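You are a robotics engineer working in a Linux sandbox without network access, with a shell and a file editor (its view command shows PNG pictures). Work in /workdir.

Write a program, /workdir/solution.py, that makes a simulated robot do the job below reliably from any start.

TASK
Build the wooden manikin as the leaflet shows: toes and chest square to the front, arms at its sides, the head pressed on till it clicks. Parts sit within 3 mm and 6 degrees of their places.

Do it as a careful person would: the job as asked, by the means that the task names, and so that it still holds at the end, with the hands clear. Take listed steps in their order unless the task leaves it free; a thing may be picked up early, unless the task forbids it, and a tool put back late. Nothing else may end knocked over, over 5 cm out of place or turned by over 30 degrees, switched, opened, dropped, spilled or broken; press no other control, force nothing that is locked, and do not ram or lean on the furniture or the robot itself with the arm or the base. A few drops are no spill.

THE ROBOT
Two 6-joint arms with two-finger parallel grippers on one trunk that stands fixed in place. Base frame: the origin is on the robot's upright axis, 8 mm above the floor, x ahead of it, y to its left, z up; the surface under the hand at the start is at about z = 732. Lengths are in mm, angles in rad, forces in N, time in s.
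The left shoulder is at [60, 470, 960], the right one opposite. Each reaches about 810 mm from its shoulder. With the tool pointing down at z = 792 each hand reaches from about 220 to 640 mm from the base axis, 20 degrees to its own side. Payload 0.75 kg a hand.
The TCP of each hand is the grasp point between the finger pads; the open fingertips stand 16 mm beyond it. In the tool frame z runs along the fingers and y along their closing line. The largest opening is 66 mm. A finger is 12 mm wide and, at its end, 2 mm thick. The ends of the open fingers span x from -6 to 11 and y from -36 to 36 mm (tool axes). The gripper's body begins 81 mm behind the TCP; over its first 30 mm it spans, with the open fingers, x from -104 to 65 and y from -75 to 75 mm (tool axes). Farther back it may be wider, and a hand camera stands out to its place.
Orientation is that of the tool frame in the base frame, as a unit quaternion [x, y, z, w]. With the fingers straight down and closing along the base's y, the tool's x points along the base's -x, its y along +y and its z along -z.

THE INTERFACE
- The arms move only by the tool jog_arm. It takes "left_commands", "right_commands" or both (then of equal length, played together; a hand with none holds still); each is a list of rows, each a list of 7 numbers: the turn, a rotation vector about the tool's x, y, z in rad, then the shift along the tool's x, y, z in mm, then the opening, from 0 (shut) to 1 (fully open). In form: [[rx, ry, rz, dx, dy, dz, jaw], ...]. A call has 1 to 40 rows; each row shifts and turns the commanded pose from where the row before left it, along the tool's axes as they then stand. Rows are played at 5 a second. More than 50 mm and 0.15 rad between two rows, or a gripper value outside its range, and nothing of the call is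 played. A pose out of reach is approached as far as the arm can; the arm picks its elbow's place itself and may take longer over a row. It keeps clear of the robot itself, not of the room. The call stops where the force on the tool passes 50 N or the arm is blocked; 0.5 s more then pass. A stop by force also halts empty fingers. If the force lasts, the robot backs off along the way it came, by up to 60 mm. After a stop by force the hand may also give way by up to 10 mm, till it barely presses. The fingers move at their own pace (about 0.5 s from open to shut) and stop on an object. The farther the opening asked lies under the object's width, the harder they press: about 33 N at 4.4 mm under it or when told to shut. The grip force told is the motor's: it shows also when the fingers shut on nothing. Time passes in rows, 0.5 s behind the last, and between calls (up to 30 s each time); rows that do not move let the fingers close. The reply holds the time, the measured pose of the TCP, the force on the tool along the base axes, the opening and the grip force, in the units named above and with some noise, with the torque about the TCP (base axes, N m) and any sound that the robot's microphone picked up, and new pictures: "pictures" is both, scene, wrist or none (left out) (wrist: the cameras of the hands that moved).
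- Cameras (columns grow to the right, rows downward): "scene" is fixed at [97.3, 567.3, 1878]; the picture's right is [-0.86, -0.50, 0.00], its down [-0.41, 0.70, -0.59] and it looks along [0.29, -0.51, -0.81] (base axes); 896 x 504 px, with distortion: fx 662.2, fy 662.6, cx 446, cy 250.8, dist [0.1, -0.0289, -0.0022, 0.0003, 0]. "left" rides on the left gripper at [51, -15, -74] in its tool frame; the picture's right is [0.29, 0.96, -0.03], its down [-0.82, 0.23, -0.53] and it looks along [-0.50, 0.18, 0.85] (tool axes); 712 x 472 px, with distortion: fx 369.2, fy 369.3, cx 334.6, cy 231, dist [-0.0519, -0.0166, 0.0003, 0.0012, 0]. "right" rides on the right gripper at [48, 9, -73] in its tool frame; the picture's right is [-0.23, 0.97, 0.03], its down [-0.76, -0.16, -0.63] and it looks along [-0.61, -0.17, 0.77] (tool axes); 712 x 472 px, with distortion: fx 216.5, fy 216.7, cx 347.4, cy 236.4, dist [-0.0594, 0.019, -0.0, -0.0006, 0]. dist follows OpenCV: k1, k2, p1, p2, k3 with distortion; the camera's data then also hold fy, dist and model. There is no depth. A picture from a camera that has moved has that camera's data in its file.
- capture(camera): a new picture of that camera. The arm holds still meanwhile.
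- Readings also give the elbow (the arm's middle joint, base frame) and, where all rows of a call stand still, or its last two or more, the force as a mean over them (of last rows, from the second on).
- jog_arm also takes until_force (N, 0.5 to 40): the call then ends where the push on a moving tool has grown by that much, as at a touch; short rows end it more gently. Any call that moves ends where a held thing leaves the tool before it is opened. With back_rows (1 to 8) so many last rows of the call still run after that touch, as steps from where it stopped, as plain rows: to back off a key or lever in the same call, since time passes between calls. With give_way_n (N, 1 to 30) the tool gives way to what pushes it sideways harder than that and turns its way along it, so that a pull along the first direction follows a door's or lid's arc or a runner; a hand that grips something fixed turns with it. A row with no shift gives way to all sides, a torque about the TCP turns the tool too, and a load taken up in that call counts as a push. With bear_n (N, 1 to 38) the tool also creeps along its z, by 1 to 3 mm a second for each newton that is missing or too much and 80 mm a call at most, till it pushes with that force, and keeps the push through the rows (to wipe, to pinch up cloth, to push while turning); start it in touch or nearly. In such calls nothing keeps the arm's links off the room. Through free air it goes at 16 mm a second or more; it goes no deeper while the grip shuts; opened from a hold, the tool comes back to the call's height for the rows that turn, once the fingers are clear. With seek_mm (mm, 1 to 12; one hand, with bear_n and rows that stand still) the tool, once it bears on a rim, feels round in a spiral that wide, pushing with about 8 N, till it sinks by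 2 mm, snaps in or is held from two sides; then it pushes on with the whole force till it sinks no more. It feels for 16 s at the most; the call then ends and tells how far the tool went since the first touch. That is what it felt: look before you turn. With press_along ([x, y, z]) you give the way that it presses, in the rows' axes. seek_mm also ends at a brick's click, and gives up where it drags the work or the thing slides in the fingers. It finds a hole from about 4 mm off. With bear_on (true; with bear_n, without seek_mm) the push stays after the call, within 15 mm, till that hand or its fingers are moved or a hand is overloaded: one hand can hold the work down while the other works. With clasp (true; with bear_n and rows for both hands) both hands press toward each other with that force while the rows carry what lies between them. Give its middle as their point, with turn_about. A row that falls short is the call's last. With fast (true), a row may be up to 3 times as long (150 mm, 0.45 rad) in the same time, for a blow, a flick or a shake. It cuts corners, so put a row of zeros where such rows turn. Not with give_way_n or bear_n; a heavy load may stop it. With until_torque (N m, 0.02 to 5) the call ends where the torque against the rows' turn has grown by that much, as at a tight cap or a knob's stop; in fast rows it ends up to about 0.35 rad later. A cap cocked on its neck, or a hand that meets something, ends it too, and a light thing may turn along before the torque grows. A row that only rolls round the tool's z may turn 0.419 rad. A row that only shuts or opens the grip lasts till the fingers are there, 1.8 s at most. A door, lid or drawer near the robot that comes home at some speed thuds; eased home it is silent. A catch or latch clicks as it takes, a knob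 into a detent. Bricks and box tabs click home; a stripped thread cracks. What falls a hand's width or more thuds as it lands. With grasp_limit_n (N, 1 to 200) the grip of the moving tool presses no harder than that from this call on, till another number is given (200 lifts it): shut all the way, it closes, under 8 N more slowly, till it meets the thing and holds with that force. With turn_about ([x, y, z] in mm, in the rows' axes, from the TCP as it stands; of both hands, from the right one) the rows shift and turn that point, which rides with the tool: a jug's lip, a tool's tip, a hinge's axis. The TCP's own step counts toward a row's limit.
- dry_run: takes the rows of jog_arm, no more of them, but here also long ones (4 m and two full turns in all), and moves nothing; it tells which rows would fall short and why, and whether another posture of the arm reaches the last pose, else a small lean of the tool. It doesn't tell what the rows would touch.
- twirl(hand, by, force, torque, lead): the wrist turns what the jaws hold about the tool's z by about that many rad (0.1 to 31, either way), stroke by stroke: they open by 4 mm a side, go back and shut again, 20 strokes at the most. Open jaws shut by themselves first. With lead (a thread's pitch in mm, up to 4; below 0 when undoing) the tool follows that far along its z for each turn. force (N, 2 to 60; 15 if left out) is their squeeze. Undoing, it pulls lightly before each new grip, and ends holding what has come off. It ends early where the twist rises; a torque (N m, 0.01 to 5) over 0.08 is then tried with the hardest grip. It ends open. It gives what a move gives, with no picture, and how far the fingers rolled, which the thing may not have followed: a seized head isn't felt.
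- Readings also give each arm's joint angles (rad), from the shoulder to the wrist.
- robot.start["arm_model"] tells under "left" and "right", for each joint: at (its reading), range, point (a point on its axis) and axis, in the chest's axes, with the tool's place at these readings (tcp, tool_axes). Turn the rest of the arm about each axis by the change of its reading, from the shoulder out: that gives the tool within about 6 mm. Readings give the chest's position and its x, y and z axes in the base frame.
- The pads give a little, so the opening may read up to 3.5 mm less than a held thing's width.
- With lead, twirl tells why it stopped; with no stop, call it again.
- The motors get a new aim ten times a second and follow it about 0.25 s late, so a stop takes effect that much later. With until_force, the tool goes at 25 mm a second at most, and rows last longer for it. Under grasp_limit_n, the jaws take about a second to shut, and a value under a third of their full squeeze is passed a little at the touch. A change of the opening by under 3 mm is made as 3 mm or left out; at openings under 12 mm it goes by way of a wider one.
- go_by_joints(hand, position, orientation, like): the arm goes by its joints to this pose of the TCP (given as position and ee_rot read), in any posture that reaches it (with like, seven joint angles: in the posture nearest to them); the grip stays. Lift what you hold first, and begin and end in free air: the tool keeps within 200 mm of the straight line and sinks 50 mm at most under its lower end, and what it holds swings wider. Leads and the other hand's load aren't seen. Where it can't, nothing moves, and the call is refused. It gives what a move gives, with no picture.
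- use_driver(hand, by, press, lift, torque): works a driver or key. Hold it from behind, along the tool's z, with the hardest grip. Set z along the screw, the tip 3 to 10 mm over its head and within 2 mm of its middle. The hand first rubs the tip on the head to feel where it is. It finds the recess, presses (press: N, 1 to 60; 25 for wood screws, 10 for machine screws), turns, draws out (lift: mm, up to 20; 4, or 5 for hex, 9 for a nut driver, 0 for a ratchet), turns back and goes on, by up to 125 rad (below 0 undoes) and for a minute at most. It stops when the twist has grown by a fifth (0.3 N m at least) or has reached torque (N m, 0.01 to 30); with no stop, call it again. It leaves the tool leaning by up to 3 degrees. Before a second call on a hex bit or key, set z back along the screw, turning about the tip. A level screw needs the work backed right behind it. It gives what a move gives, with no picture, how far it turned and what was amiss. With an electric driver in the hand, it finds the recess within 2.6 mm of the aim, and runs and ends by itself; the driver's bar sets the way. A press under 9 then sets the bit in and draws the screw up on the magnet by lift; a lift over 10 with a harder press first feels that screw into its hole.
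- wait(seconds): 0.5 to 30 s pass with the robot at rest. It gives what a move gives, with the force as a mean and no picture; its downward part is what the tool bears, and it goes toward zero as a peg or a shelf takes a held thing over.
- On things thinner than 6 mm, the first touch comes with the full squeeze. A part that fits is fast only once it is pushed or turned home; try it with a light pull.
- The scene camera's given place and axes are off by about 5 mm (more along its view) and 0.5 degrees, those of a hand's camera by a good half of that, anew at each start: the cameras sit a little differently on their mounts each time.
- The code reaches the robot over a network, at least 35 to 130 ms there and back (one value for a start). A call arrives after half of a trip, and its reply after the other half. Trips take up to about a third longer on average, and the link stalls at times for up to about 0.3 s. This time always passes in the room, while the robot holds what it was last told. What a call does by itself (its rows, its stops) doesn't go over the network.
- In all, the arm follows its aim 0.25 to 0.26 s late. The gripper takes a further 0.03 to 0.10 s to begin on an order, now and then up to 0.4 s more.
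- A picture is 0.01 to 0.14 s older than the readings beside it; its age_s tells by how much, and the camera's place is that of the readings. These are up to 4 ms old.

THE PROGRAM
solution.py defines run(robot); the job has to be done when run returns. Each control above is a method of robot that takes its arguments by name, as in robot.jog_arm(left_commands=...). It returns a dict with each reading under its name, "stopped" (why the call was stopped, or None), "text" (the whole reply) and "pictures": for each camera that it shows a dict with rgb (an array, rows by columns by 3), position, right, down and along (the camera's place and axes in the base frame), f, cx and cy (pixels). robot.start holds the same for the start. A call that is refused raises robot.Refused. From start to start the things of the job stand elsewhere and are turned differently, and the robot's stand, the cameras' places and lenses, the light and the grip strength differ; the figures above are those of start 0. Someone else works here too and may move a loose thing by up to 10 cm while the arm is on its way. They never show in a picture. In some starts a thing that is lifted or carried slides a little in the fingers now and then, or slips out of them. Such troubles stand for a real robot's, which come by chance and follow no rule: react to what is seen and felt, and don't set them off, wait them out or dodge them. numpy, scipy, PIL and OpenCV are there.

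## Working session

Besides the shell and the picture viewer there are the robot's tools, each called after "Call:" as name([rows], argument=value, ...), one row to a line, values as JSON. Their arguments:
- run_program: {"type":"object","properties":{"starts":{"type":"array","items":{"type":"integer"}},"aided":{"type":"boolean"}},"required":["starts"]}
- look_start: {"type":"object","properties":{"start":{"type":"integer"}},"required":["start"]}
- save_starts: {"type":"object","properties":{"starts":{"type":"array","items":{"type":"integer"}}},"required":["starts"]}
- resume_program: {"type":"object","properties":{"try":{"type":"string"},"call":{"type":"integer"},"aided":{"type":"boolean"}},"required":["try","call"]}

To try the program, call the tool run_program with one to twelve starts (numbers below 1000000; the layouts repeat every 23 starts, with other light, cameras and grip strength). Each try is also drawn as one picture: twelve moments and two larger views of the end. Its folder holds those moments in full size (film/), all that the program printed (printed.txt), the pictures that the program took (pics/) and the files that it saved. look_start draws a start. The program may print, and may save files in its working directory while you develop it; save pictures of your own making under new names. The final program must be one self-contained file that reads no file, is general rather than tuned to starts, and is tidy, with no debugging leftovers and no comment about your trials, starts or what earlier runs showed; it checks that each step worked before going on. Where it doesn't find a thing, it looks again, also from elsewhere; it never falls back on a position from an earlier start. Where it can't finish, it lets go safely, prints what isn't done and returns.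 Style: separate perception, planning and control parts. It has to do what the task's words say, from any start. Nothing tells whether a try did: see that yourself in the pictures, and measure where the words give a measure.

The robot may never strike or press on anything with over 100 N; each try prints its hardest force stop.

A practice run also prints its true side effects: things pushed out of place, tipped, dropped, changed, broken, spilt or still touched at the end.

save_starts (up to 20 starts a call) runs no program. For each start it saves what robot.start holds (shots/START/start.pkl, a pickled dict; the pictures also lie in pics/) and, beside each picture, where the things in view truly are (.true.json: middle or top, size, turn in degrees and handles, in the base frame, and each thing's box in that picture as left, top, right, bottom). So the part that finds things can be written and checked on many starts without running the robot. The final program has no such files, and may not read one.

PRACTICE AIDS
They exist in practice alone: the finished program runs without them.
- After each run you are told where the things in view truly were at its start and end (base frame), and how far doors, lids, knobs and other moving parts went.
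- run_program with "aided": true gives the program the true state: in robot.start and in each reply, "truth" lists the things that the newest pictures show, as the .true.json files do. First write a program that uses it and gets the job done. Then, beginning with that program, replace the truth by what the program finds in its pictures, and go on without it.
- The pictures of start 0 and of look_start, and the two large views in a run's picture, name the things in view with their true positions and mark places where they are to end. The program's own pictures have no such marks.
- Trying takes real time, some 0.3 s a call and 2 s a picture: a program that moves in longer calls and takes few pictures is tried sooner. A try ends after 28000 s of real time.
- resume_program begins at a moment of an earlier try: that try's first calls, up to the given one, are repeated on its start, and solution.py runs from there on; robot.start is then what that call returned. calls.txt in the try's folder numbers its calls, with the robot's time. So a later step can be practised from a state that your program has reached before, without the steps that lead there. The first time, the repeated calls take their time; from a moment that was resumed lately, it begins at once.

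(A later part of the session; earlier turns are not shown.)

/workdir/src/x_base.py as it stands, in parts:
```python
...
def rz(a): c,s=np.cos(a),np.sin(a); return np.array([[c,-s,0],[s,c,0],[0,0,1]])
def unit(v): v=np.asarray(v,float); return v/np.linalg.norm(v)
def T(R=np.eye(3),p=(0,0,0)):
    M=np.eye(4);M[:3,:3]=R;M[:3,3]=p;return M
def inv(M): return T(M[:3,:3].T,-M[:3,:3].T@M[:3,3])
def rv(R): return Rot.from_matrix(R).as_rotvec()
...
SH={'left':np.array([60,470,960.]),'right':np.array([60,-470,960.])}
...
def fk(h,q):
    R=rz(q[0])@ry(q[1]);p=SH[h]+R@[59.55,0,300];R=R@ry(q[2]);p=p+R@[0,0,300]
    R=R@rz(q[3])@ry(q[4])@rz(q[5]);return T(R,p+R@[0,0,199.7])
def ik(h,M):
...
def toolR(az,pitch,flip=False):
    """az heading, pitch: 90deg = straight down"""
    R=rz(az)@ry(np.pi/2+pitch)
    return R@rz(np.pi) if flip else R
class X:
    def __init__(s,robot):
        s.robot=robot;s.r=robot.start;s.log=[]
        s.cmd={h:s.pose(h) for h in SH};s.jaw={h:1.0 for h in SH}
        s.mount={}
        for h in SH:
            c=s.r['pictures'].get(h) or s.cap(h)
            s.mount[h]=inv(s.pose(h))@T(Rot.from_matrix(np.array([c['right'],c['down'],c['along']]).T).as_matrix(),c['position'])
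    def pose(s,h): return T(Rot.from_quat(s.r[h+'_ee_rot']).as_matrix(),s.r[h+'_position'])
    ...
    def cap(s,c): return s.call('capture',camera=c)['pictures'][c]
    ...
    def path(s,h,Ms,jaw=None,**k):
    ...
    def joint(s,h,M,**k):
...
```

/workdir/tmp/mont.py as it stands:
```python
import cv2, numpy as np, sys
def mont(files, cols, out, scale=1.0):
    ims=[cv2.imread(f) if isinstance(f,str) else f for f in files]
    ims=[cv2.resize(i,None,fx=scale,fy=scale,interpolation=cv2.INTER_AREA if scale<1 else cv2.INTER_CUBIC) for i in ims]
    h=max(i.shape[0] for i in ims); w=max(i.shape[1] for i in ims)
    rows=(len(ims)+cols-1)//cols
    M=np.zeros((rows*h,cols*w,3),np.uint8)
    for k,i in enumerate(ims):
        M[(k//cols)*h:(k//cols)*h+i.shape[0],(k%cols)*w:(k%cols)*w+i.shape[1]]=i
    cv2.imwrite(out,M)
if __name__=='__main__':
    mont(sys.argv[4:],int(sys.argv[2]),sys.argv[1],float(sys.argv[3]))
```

Call:
run_program(starts=[1,3,38,37], aided=true)

```text
start 1: the program ran to its end; ended at 127 s after 106 calls; force stops 0; side effects: none; picture: runs/008_start1/film.png
truly, at the start (base frame, mm): manikin plinth middle [384.0, -97.0, 815.0], turned 15.0 degrees; manikin shin middle [473.0, 130.0, 769.0], turned -47.0 degrees; manikin thigh middle [611.0, -51.0, 770.0], turned 177.0 degrees; manikin shin middle [651.0, -255.0, 769.0], turned 41.0 degrees; manikin thigh middle [543.0, -220.0, 770.0], turned 155.0 degrees; hip block middle [502.0, -105.0, 795.0], turned -15.0 degrees; waist ball middle [507.0, -251.0, 748.0], turned 93.0 degrees; chest block middle [368.0, 220.0, 754.0], turned 156.0 degrees; manikin arm middle [589.0, 182.0, 808.0], turned -85.0 degrees; manikin arm middle [598.0, -218.0, 808.0], turned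 -85.0 degrees; manikin head middle [560.0, -153.0, 751.0], turned -38.0 degrees; teal t-shirt middle [711.0, -439.0, 766.0], its own corners (two of the hem, then the upper outer ends) [[651.0, -446.0, 735.0], [704.0, -437.0, 735.0], [753.0, -536.0, 735.0], [655.0, -365.0, 735.0]], the middle of its top edge [796.0, -441.0, 737.0], 19% lying open; manikin board middle [513.0, -37.0, 799.0], turned -86.0 degrees; shirt basket middle [709.0, -450.0, 759.0], turned -86.0 degrees
truly, at the end (base frame, mm): manikin plinth middle [384.0, -97.0, 815.0], turned 15.0 degrees; manikin shin middle [473.0, 130.0, 769.0], turned -47.0 degrees; manikin thigh middle [611.0, -51.0, 770.0], turned 177.0 degrees; manikin shin middle [651.0, -255.0, 769.0], turned 41.0 degrees; manikin thigh middle [543.0, -220.0, 770.0], turned 155.0 degrees; hip block middle [502.0, -105.0, 795.0], turned -15.0 degrees; waist ball middle [507.0, -251.0, 748.0], turned 93.0 degrees; chest block middle [368.0, 220.0, 754.0], turned 155.0 degrees; manikin arm middle [589.0, 182.0, 808.0], turned -85.0 degrees; manikin arm middle [598.0, -218.0, 808.0], turned -85.0 degrees; manikin head middle [560.0, -153.0, 751.0], turned -38.0 degrees; folded teal t-shirt middle [614.0, 439.0, 780.0]; folded teal t-shirt middle [613.0, 433.0, 760.0]; manikin board middle [513.0, -37.0, 799.0], turned -86.0 degrees; manikin leaflet middle [786.0, -6.0, 863.0], turned -84.0 degrees; folded teal t-shirt middle [619.0, 439.0, 740.0]
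15

start 3: the program ran to its end; ended at 134 s after 120 calls; force stops 0; side effects: none; picture: runs/008_start3/film.png
truly, at the start (base frame, mm): manikin plinth middle [300.0, -234.0, 816.0], turned -136.0 degrees; manikin shin middle [424.0, -71.0, 770.0], turned -87.0 degrees; manikin thigh middle [358.0, -52.0, 771.0], turned 69.0 degrees; manikin shin middle [372.0, 7.0, 770.0], turned 41.0 degrees; manikin thigh middle [426.0, -372.0, 771.0], turned 164.0 degrees; hip block middle [533.0, -99.0, 796.0], turned 42.0 degrees; waist ball middle [489.0, 54.0, 750.0], turned -107.0 degrees; chest block middle [532.0, -253.0, 766.0], turned 17.0 degrees; manikin arm middle [539.0, 29.0, 810.0], turned -94.0 degrees; manikin arm middle [489.0, -367.0, 810.0], turned -94.0 degrees; manikin head middle [491.0, -315.0, 753.0], turned 122.0 degrees; manikin board middle [433.0, -176.0, 801.0], turned -94.0 degrees; teal t-shirt middle [559.0, -606.0, 768.0], its own corners (two of the hem, then the upper outer ends) [[498.0, -604.0, 737.0], [552.0, -603.0, 737.0], [585.0, -709.0, 737.0], [515.0, -524.0, 737.0]], the middle of its top edge [642.0, -621.0, 739.0], 19% lying open; folded teal t-shirt middle [644.0, 263.0, 782.0]; shirt basket middle [555.0, -617.0, 762.0], turned -94.0 degrees; folded teal t-shirt middle [644.0, 257.0, 762.0]
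truly, at the end (base frame, mm): manikin plinth middle [300.0, -234.0, 816.0], turned -136.0 degrees; manikin shin middle [424.0, -71.0, 770.0], turned -87.0 degrees; manikin thigh middle [358.0, -52.0, 771.0], turned 69.0 degrees; manikin shin middle [372.0, 7.0, 770.0], turned 41.0 degrees; manikin thigh middle [426.0, -372.0, 771.0], turned 164.0 degrees; hip block middle [533.0, -99.0, 796.0], turned 42.0 degrees; waist ball middle [489.0, 54.0, 750.0], turned -107.0 degrees; chest block middle [532.0, -253.0, 766.0], turned 17.0 degrees; manikin arm middle [539.0, 29.0, 810.0], turned -94.0 degrees; manikin arm middle [489.0, -367.0, 810.0], turned -94.0 degrees; manikin head middle [491.0, -315.0, 753.0], turned 122.0 degrees; manikin board middle [433.0, -176.0, 801.0], turned -94.0 degrees; teal t-shirt middle [559.0, -606.0, 768.0], its own corners (two of the hem, then the upper outer ends) [[498.0, -604.0, 737.0], [552.0, -603.0, 737.0], [585.0, -709.0, 737.0], [515.0, -524.0, 737.0]], the middle of its top edge [642.0, -621.0, 739.0], 19% lying open; shirt basket middle [555.0, -617.0, 762.0], turned -94.0 degrees; red tape gun middle [618.0, 534.0, 761.0], turned 16.0 degrees; manikin leaflet middle [756.0, -119.0, 865.0], turned -94.0 degrees
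17

start 38: the program ran to its end; ended at 147 s after 120 calls; force stops 0; side effects: none; picture: runs/008_start38/film.png
truly, at the start (base frame, mm): manikin plinth middle [324.0, -135.0, 807.0], turned -159.0 degrees; manikin shin middle [620.0, 122.0, 750.0], turned -64.0 degrees; manikin thigh middle [416.0, 129.0, 769.0], turned 53.0 degrees; manikin shin middle [396.0, 45.0, 768.0], turned -156.0 degrees; manikin thigh middle [569.0, -337.0, 759.0], turned 114.0 degrees; hip block middle [284.0, 185.0, 782.0], turned 121.0 degrees; waist ball middle [357.0, 160.0, 748.0], turned -7.0 degrees; chest block middle [519.0, 67.0, 764.0], turned 115.0 degrees; manikin arm middle [514.0, 168.0, 804.0], turned -80.0 degrees; manikin arm middle [557.0, -200.0, 804.0], turned -80.0 degrees; manikin head middle [548.0, -140.0, 751.0], turned 121.0 degrees; manikin board middle [464.0, -40.0, 796.0], turned -81.0 degrees; folded teal t-shirt middle [567.0, 380.0, 782.0]
truly, at the end (base frame, mm): manikin plinth middle [324.0, -135.0, 807.0], turned -159.0 degrees; manikin shin middle [620.0, 122.0, 750.0], turned -64.0 degrees; manikin thigh middle [416.0, 129.0, 769.0], turned 53.0 degrees; manikin shin middle [396.0, 45.0, 768.0], turned -156.0 degrees; manikin thigh middle [569.0, -337.0, 759.0], turned 114.0 degrees; hip block middle [284.0, 185.0, 782.0], turned 121.0 degrees; waist ball middle [357.0, 160.0, 748.0], turned -7.0 degrees; chest block middle [519.0, 67.0, 764.0], turned 115.0 degrees; manikin arm middle [514.0, 168.0, 804.0], turned -80.0 degrees; manikin arm middle [557.0, -199.0, 804.0], turned -80.0 degrees; manikin head middle [545.0, -142.0, 752.0], turned 168.0 degrees; manikin board middle [464.0, -40.0, 796.0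], turned -81.0 degrees; manikin leaflet middle [752.0, -6.0, 865.0], turned -87.0 degrees; folded teal t-shirt middle [567.0, 380.0, 782.0]; teal t-shirt middle [653.0, -489.0, 769.0], its own corners (two of the hem, then the upper outer ends) [[594.0, -497.0, 737.0], [646.0, -486.0, 737.0], [697.0, -586.0, 737.0], [596.0, -415.0, 737.0]], the middle of its top edge [739.0, -490.0, 739.0], 19% lying open; folded teal t-shirt middle [570.0, 374.0, 762.0]
STOP stopped in row 2 (right hand): the arm was blocked (hand on something outside); the commanded pose is now the measured one
17

start 37: the program ran to its end; ended at 122 s after 99 calls; force stops 0; side effects: none; picture: runs/008_start37/film.png
truly, at the start (base frame, mm): manikin plinth middle [320.0, 32.0, 831.0], turned 84.0 degrees; manikin shin middle [530.0, -86.0, 787.0], turned 159.0 degrees; manikin thigh middle [561.0, 45.0, 788.0], turned 44.0 degrees; manikin shin middle [597.0, -209.0, 787.0], turned -95.0 degrees; manikin thigh middle [593.0, -20.0, 788.0], turned -49.0 degrees; hip block middle [343.0, -160.0, 813.0], turned 154.0 degrees; waist ball middle [479.0, -275.0, 766.0], turned 69.0 degrees; chest block middle [293.0, -232.0, 774.0], turned 3.0 degrees; manikin arm middle [563.0, 153.0, 827.0], turned -89.0 degrees; manikin arm middle [549.0, -247.0, 827.0], turned -89.0 degrees; manikin head middle [554.0, -152.0, 770.0], turned -55.0 degrees; manikin board middle [475.0, -62.0, 818.0], turned -89.0 degrees
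truly, at the end (base frame, mm): manikin plinth middle [320.0, 32.0, 831.0], turned 84.0 degrees; manikin shin middle [530.0, -86.0, 787.0], turned 159.0 degrees; manikin thigh middle [561.0, 45.0, 788.0], turned 44.0 degrees; manikin shin middle [597.0, -209.0, 787.0], turned -95.0 degrees; manikin thigh middle [593.0, -20.0, 788.0], turned -49.0 degrees; waist ball middle [479.0, -275.0, 766.0], turned 69.0 degrees; manikin arm middle [563.0, 153.0, 827.0], turned -89.0 degrees; manikin arm middle [549.0, -246.0, 827.0], turned -89.0 degrees; manikin head middle [554.0, -152.0, 770.0], turned -53.0 degrees; folded teal t-shirt middle [675.0, 388.0, 799.0]; manikin board middle [475.0, -62.0, 818.0], turned -89.0 degrees; folded teal t-shirt middle [679.0, 384.0, 779.0]; folded teal t-shirt middle [678.0, 393.0, 759.0]; teal t-shirt middle [628.0, -463.0, 785.0], its own corners (two of the hem, then the upper outer ends) [[568.0, -465.0, 754.0], [621.0, -460.0, 754.0], [661.0, -564.0, 754.0], [579.0, -384.0, 754.0]], the middle of its top edge [713.0, -473.0, 756.0], 19% lying open; manikin leaflet middle [757.0, -104.0, 881.0], turned -89.0 degrees; shirt basket middle [625.0, -474.0, 778.0], turned -90.0 degrees
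14
```

```bash
cd /workdir && cat > tmp/v1.py <<'E'
import sys,pickle,glob; sys.path.insert(0,'tmp');sys.path.insert(0,'src')
from plot import *
from x_base import *
def camT(p): return T(Rot.from_matrix(np.array([p['right'],p['down'],p['along']]).T).as_matrix(),p['position'])
def virt(p,at,mm=90,px=360,C=None):
    C=camT(p) if C is None else C
    a=np.array(at)-C[:3,3];d=np.linalg.norm(a);a=a/d
    dn=unit(np.array([0,0,-1])+a*a[2]);V=np.array([np.cross(dn,a),dn,a])
    K=np.array([[p['f'],0,p['cx']],[0,p['fy'],p['cy']],[0,0,1]]);f=px*d/mm
    m1,m2=cv2.initUndistortRectifyMap(K,p['dist'],V@C[:3,:3],np.array([[f,0,px/2],[0,f,px/2],[0,0,1]]),(px,px),cv2.CV_32F)
    return cv2.remap(p['rgb'][...,::-1].copy(),m1,m2,cv2.INTER_CUBIC)
if __name__=='__main__':
  ims=[]
  for s in sys.argv[1:]:
    for k,(t,pit,daz,z,P,q,pic) in enumerate(pickle.load(open(f'runs/008_start{s}/data.pkl','rb'))):
        im=virt(pic,[*t['centre'][:2],z],85,280)
        cv2.putText(im,f'{s}:{k}',(3,12),0,0.45,(255,0,0));ims.append(im)
  mont(ims,6,'tmp/m1.png')
E
python3 tmp/v1.py 1 3
```

```text
(no output)
```

View /workdir/tmp/m1.png

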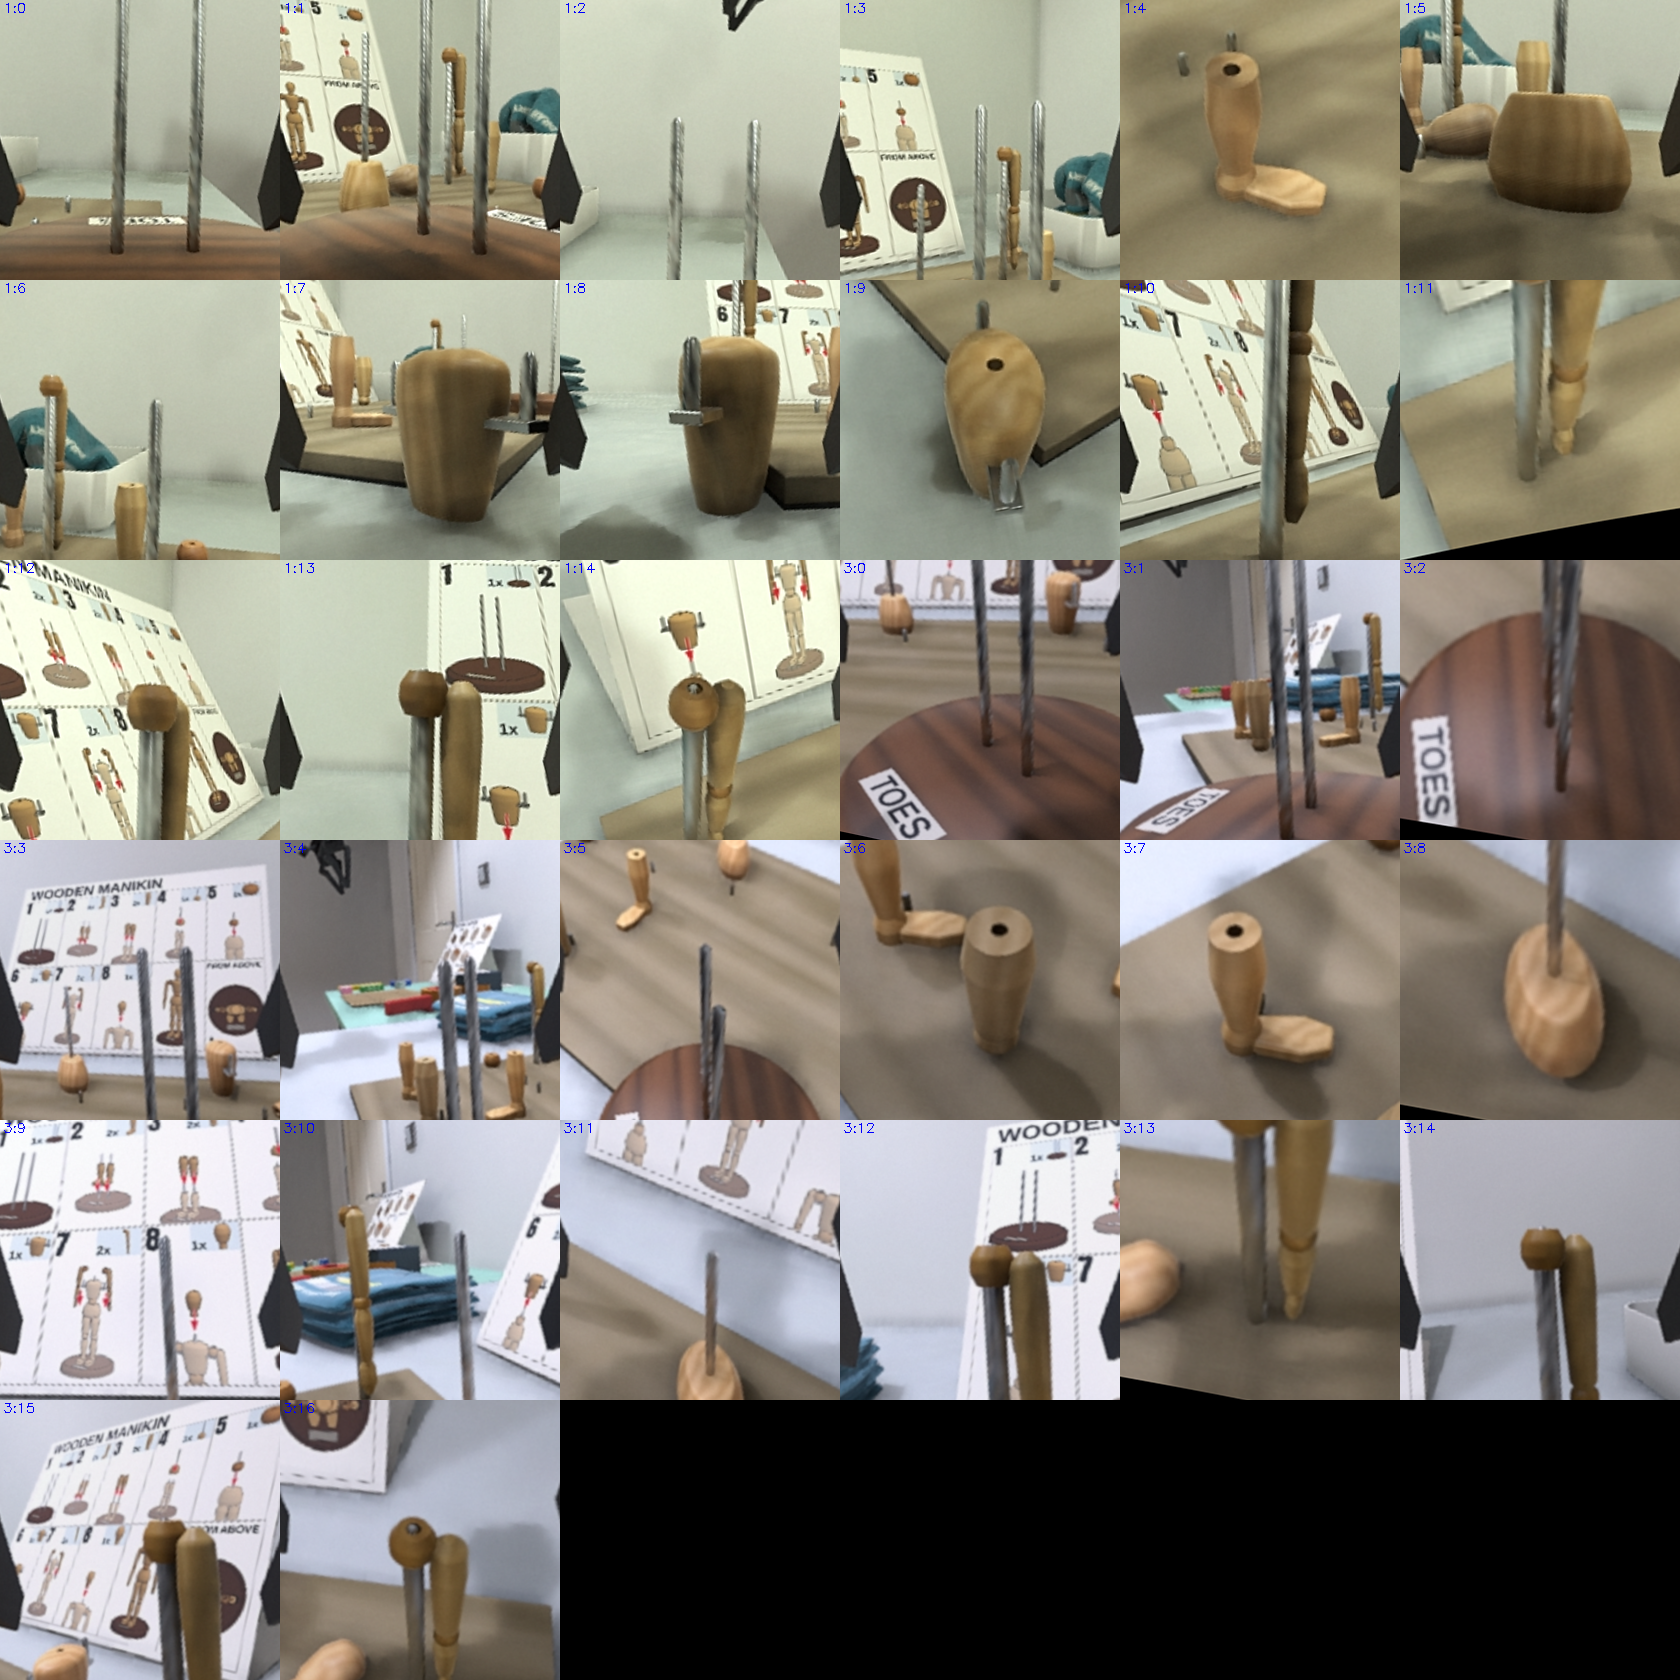

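```bash
cd /workdir && python3 tmp/v1.py 38 37
```

```text
(no output)
```

View /workdir/tmp/m1.png

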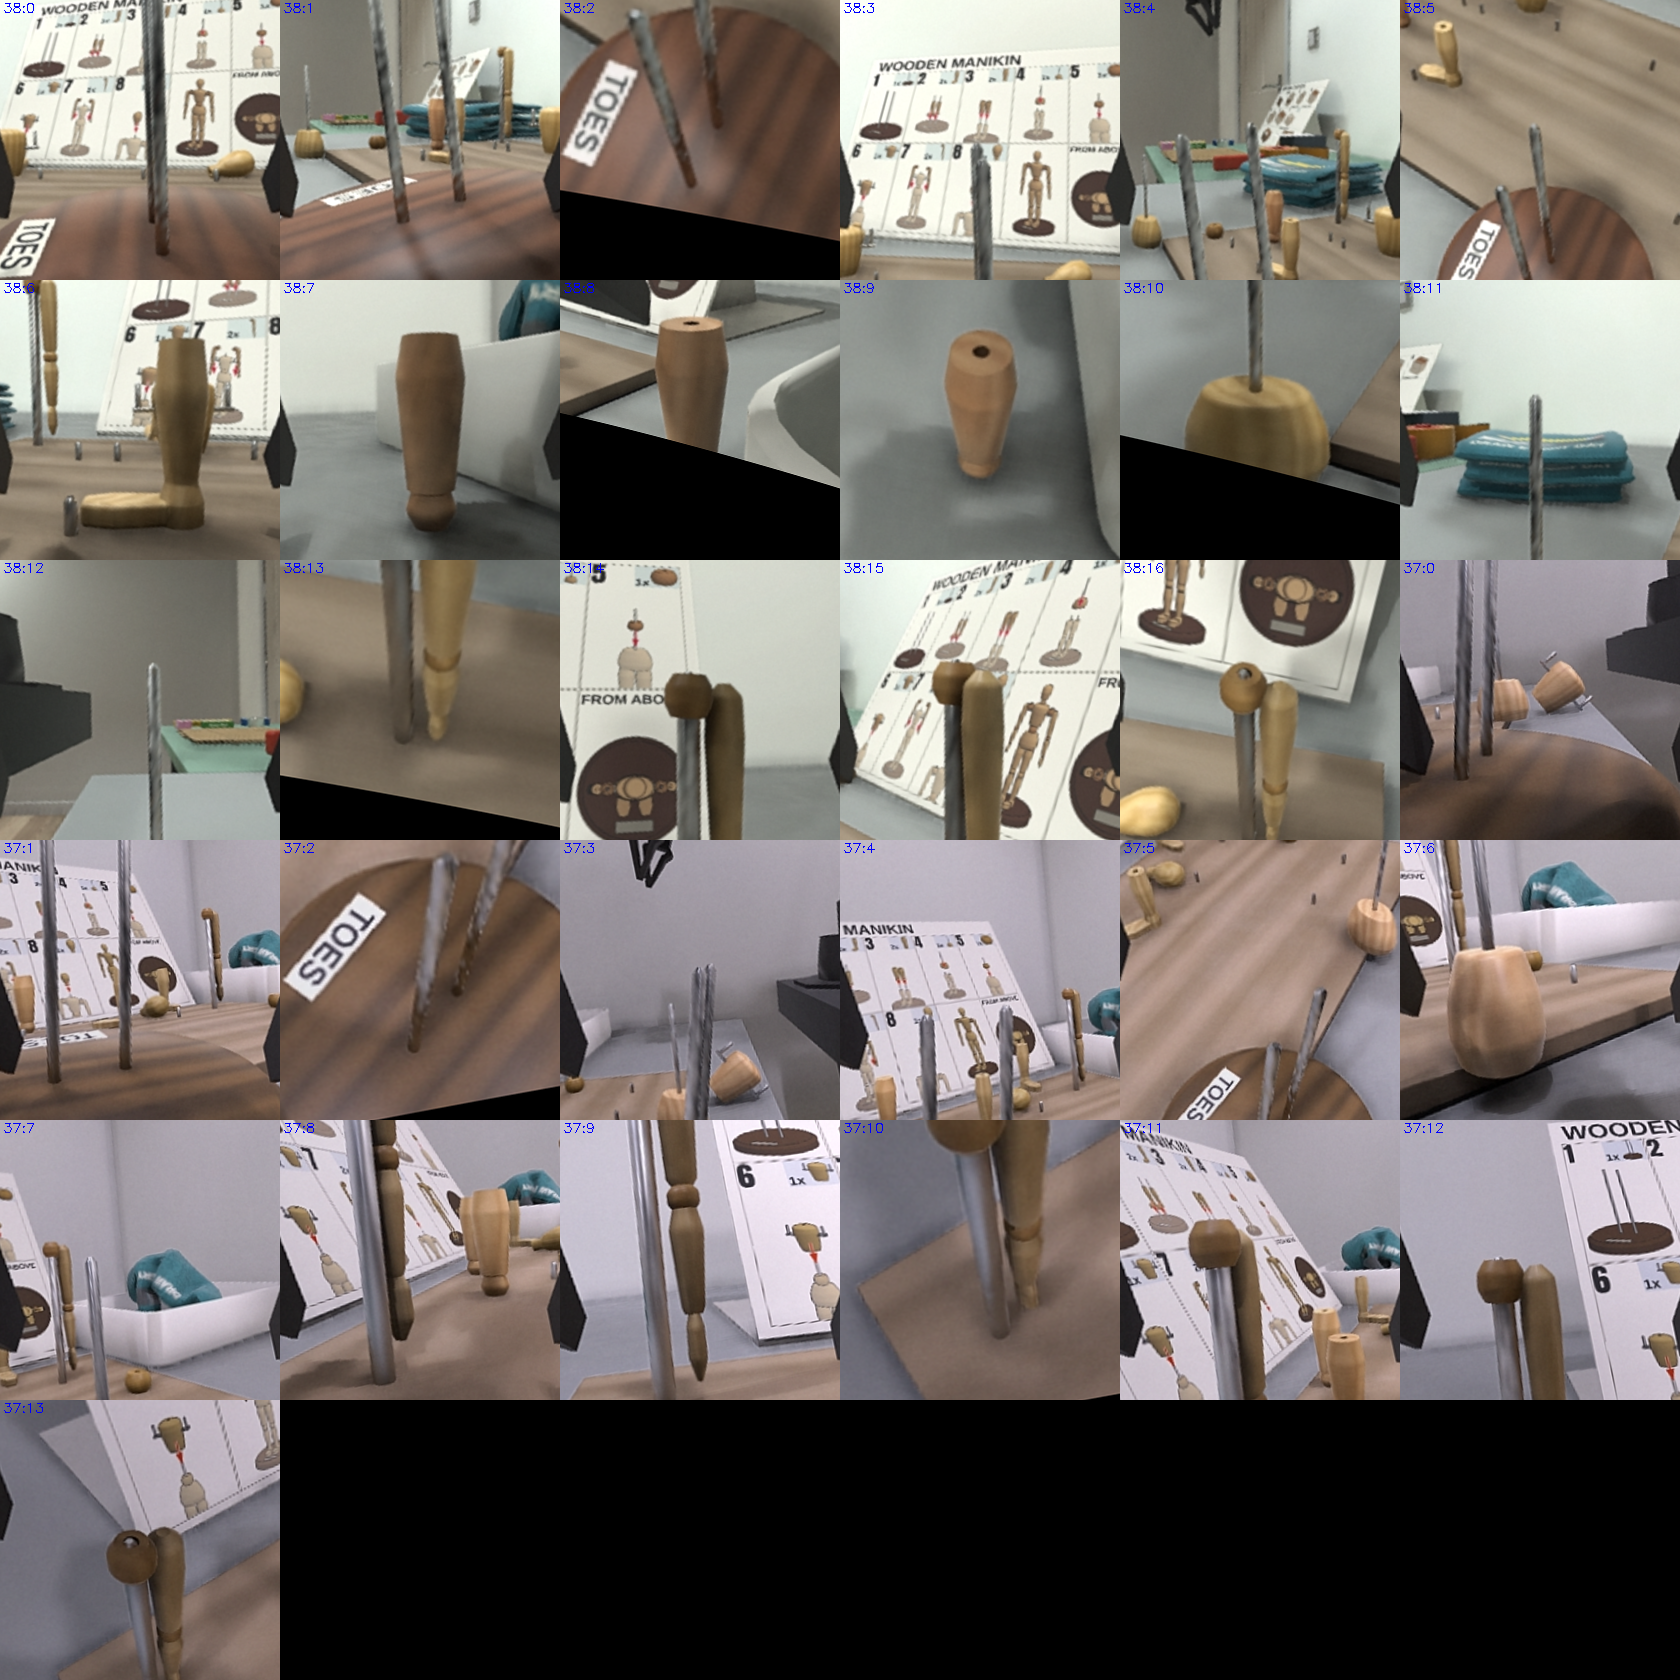

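```bash
cd /workdir && cat > src/e5.py <<'E'
def run(robot):
    x=X(robot)
    rng=np.random.default_rng(0)
    data=[]
    for h in SH: x.joint(h,T(toolR(0,1.4),[330,SH[h][1],1080]))
    data.append(('scene',None,None,x.cap('scene'),None))
    for h in SH:
        Ms=[]
        while len(Ms)<40:
            p=np.array([rng.uniform(220,520),rng.uniform(-380,230),rng.uniform(980,1080)])
            d=p-SH[h];az=np.arctan2(d[1],d[0])+rng.uniform(-1.2,1.2)
            M=T(toolR(az,np.radians(rng.uniform(55,105)))@rz(rng.uniform(-.6,.6)),p)
            qs=[q for q in ik(h,M) if q[4]>0.3 and q[2]>0.6]
            C=M@x.mount[h];v=unit(np.array([550,-80,760])-C[:3,3])
            if qs and v@C[:3,2]>0.8: Ms.append((M,qs[0]))
        while Ms:
            k=int(np.argmin([np.abs(q-x.q(h)).sum() for M,q in Ms]));M,q=Ms.pop(k)
            t=time.time()
            r=x.joint(h,M)
            if r is None: continue
            e0=(x.q(h)-q)*1000
            r=x.path(h,[M])
            pic=x.cap(h)
            data.append((h,x.pose(h),x.q(h),pic,q))
        x.joint(h,T(toolR(0,1.4),[330,SH[h][1],1080]))
    pickle.dump(data,open('data.pkl','wb'))
E
cat src/x_base.py src/e5.py > solution.py
```

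```text
(no output)
```

Call:
run_program(starts=[1,12,17])

```text
start 1: the program ran to its end; ended at 176 s after 245 calls; force stops 0; side effects: none; picture: runs/009_start1/film.png
truly, at the start (base frame, mm): manikin plinth middle [384.0, -97.0, 815.0], turned 15.0 degrees; manikin shin middle [473.0, 130.0, 769.0], turned -47.0 degrees; manikin thigh middle [611.0, -51.0, 770.0], turned 177.0 degrees; manikin shin middle [651.0, -255.0, 769.0], turned 41.0 degrees; manikin thigh middle [543.0, -220.0, 770.0], turned 155.0 degrees; hip block middle [502.0, -105.0, 795.0], turned -15.0 degrees; waist ball middle [507.0, -251.0, 748.0], turned 93.0 degrees; chest block middle [368.0, 220.0, 754.0], turned 156.0 degrees; manikin arm middle [589.0, 182.0, 808.0], turned -85.0 degrees; manikin arm middle [598.0, -218.0, 808.0], turned -85.0 degrees; manikin head middle [560.0, -153.0, 751.0], turned -38.0 degrees; teal t-shirt middle [711.0, -439.0, 766.0], its own corners (two of the hem, then the upper outer ends) [[651.0, -446.0, 735.0], [704.0, -437.0, 735.0], [753.0, -536.0, 735.0], [655.0, -365.0, 735.0]], the middle of its top edge [796.0, -441.0, 737.0], 19% lying open; manikin board middle [513.0, -37.0, 799.0], turned -86.0 degrees; shirt basket middle [709.0, -450.0, 759.0], turned -86.0 degrees
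truly, at the end (base frame, mm): manikin plinth middle [384.0, -97.0, 815.0], turned 15.0 degrees; manikin shin middle [473.0, 130.0, 769.0], turned -47.0 degrees; manikin thigh middle [611.0, -51.0, 770.0], turned 177.0 degrees; manikin shin middle [651.0, -255.0, 769.0], turned 41.0 degrees; manikin thigh middle [543.0, -220.0, 770.0], turned 155.0 degrees; hip block middle [502.0, -105.0, 795.0], turned -15.0 degrees; waist ball middle [507.0, -251.0, 748.0], turned 93.0 degrees; chest block middle [368.0, 220.0, 754.0], turned 156.0 degrees; manikin arm middle [589.0, 182.0, 808.0], turned -85.0 degrees; manikin arm middle [598.0, -218.0, 808.0], turned -85.0 degrees; manikin head middle [560.0, -153.0, 751.0], turned -38.0 degrees; folded teal t-shirt middle [614.0, 439.0, 780.0]

start 12: the program ran to its end; ended at 175 s after 245 calls; force stops 0; side effects: none; picture: runs/009_start12/film.png
truly, at the start (base frame, mm): manikin plinth middle [326.0, -25.0, 826.0], turned 83.0 degrees; manikin shin middle [367.0, 83.0, 779.0], turned 174.0 degrees; manikin thigh middle [593.0, 57.0, 780.0], turned 74.0 degrees; manikin shin middle [396.0, -274.0, 779.0], turned -64.0 degrees; manikin thigh middle [409.0, -195.0, 780.0], turned -162.0 degrees; hip block middle [490.0, 139.0, 805.0], turned 11.0 degrees; waist ball middle [522.0, 74.0, 757.0], turned -147.0 degrees; chest block middle [460.0, 183.0, 774.0], turned 102.0 degrees; manikin arm middle [558.0, 148.0, 819.0], turned -94.0 degrees; manikin arm middle [510.0, -261.0, 819.0], turned -94.0 degrees; manikin head middle [513.0, -200.0, 761.0], turned -113.0 degrees; manikin board middle [450.0, -65.0, 810.0], turned -94.0 degrees
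truly, at the end (base frame, mm): manikin plinth middle [326.0, -25.0, 826.0], turned 83.0 degrees; manikin shin middle [367.0, 83.0, 779.0], turned 174.0 degrees; manikin thigh middle [593.0, 57.0, 780.0], turned 74.0 degrees; manikin shin middle [396.0, -274.0, 779.0], turned -64.0 degrees; manikin thigh middle [409.0, -195.0, 780.0], turned -162.0 degrees; hip block middle [490.0, 139.0, 805.0], turned 11.0 degrees; waist ball middle [522.0, 74.0, 757.0], turned -147.0 degrees; chest block middle [460.0, 183.0, 774.0], turned 102.0 degrees; manikin arm middle [558.0, 148.0, 819.0], turned -94.0 degrees; manikin head middle [513.0, -200.0, 761.0], turned -113.0 degrees; teal t-shirt middle [590.0, -508.0, 776.0], its own corners (two of the hem, then the upper outer ends) [[530.0, -505.0, 745.0], [583.0, -505.0, 745.0], [613.0, -612.0, 744.0], [549.0, -425.0, 744.0]], the middle of its top edge [673.0, -526.0, 747.0], 19% lying open; shirt basket middle [586.0, -519.0, 772.0], turned -96.0 degrees

start 17: the program ran to its end; ended at 168 s after 245 calls; force stops 0; side effects: none; picture: runs/009_start17/film.png
truly, at the start (base frame, mm): manikin plinth middle [362.0, 1.0, 829.0], turned 25.0 degrees; manikin shin middle [608.0, 103.0, 782.0], turned 151.0 degrees; manikin thigh middle [535.0, 164.0, 783.0], turned 17.0 degrees; manikin shin middle [464.0, -227.0, 782.0], turned 84.0 degrees; manikin thigh middle [541.0, -127.0, 783.0], turned 61.0 degrees; hip block middle [347.0, 160.0, 809.0], turned 74.0 degrees; waist ball middle [352.0, 101.0, 760.0], turned 43.0 degrees; chest block middle [466.0, 206.0, 778.0], turned -19.0 degrees; manikin arm middle [581.0, 163.0, 822.0], turned -96.0 degrees; manikin arm middle [513.0, -243.0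, 822.0], turned -96.0 degrees; manikin head middle [519.0, -196.0, 764.0], turned -101.0 degrees; manikin board middle [463.0, -44.0, 813.0], turned -97.0 degrees
truly, at the end (base frame, mm): manikin plinth middle [362.0, 1.0, 829.0], turned 25.0 degrees; manikin shin middle [608.0, 103.0, 782.0], turned 151.0 degrees; manikin thigh middle [535.0, 164.0, 783.0], turned 17.0 degrees; manikin shin middle [464.0, -227.0, 782.0], turned 84.0 degrees; manikin thigh middle [541.0, -127.0, 783.0], turned 61.0 degrees; hip block middle [347.0, 160.0, 809.0], turned 74.0 degrees; waist ball middle [352.0, 101.0, 760.0], turned 43.0 degrees; chest block middle [466.0, 206.0, 778.0], turned -19.0 degrees; manikin arm middle [581.0, 163.0, 822.0], turned -96.0 degrees; manikin arm middle [513.0, -243.0, 822.0], turned -96.0 degrees; manikin head middle [519.0, -196.0, 764.0], turned -101.0 degrees; teal t-shirt middle [610.0, -485.0, 779.0], its own corners (two of the hem, then the upper outer ends) [[549.0, -485.0, 748.0], [603.0, -482.0, 748.0], [638.0, -588.0, 747.0], [564.0, -405.0, 747.0]], the middle of its top edge [694.0, -499.0, 750.0], 19% lying open; shirt basket middle [606.0, -496.0, 772.0], turned -93.0 degrees
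```

```bash
cd /workdir && python3 - <<'E'
import sys,pickle; sys.path.insert(0,'tmp');sys.path.insert(0,'src')
from plot import *
from x_base import *
D=pickle.load(open('runs/009_start12/data.pkl','rb'))
print(len(D))
sift=cv2.SIFT_create(1500,contrastThreshold=0.02)
ims=[]
for d in D[3::14]:
    im=d[3]['rgb'][...,::-1].copy()
    t=time.time();k,de=sift.detectAndCompute(cv2.cvtColor(im,cv2.COLOR_BGR2GRAY),None);print(len(k),time.time()-t)
    for p in k: cv2.circle(im,tuple(map(int,p.pt)),1,(0,0,255),-1)
    ims.append(cv2.rotate(im,cv2.ROTATE_180))
mont(ims,2,'tmp/m1.png')
for d in D[1:12]: print((d[2]-d[4])*1000)
# consistency of mount
from v1 import camT
for h in SH:
    Ms=[inv(d[1])@camT(d[3]) for d in D if d[0]==h]
    print(np.std([M[:3,3] for M in Ms],0),np.std([rv(M[:3,:3]@Ms[0][:3,:3].T) for M in Ms],0)*1000)
    E=[inv(fk(h,d[2]))@d[1] for d in D if d[0]==h]
    print(np.mean([M[:3,3] for M in E],0),np.std([M[:3,3] for M in E],0))
E
```

```text
81
831 0.08967423439025879
886 0.05130815505981445
829 0.0478818416595459
961 0.05030417442321777
1035 0.05572628974914551
1338 0.06014394760131836
[ 3.09  2.82 11.44 -0.47  7.72 -0.71]
[0.94 4.61 2.75 2.88 8.2  0.67]
[-2.04  1.48 14.42 -0.32 -5.03  6.28]
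[ 0.68 24.64  1.02 -1.81 -4.33 -2.58]
[ 2.74  0.27 17.36  2.34 -9.73 -1.26]
[-3.28  4.63 14.45  1.03 -9.08 -1.79]
[ 0.72  7.41  6.86  0.94  7.35 -4.3 ]
[-4.1  39.3  -2.66  0.31 -2.57 -5.54]
[-1.02 36.37 14.29  2.36  4.74  0.95]
[ 3.78  2.03  1.88 -2.48  2.84  1.88]
[-4.62  4.57 11.29  2.05  8.81 -1.81]
[0.15 0.17 0.17] [0.74 0.79 0.84]
[-0.13  0.07  0.02] [0.24 0.32 0.32]
[0.17 0.16 0.13] [0.75 0.63 0.68]
[-0.15 -0.    0.09] [0.27 0.23 0.27]
```

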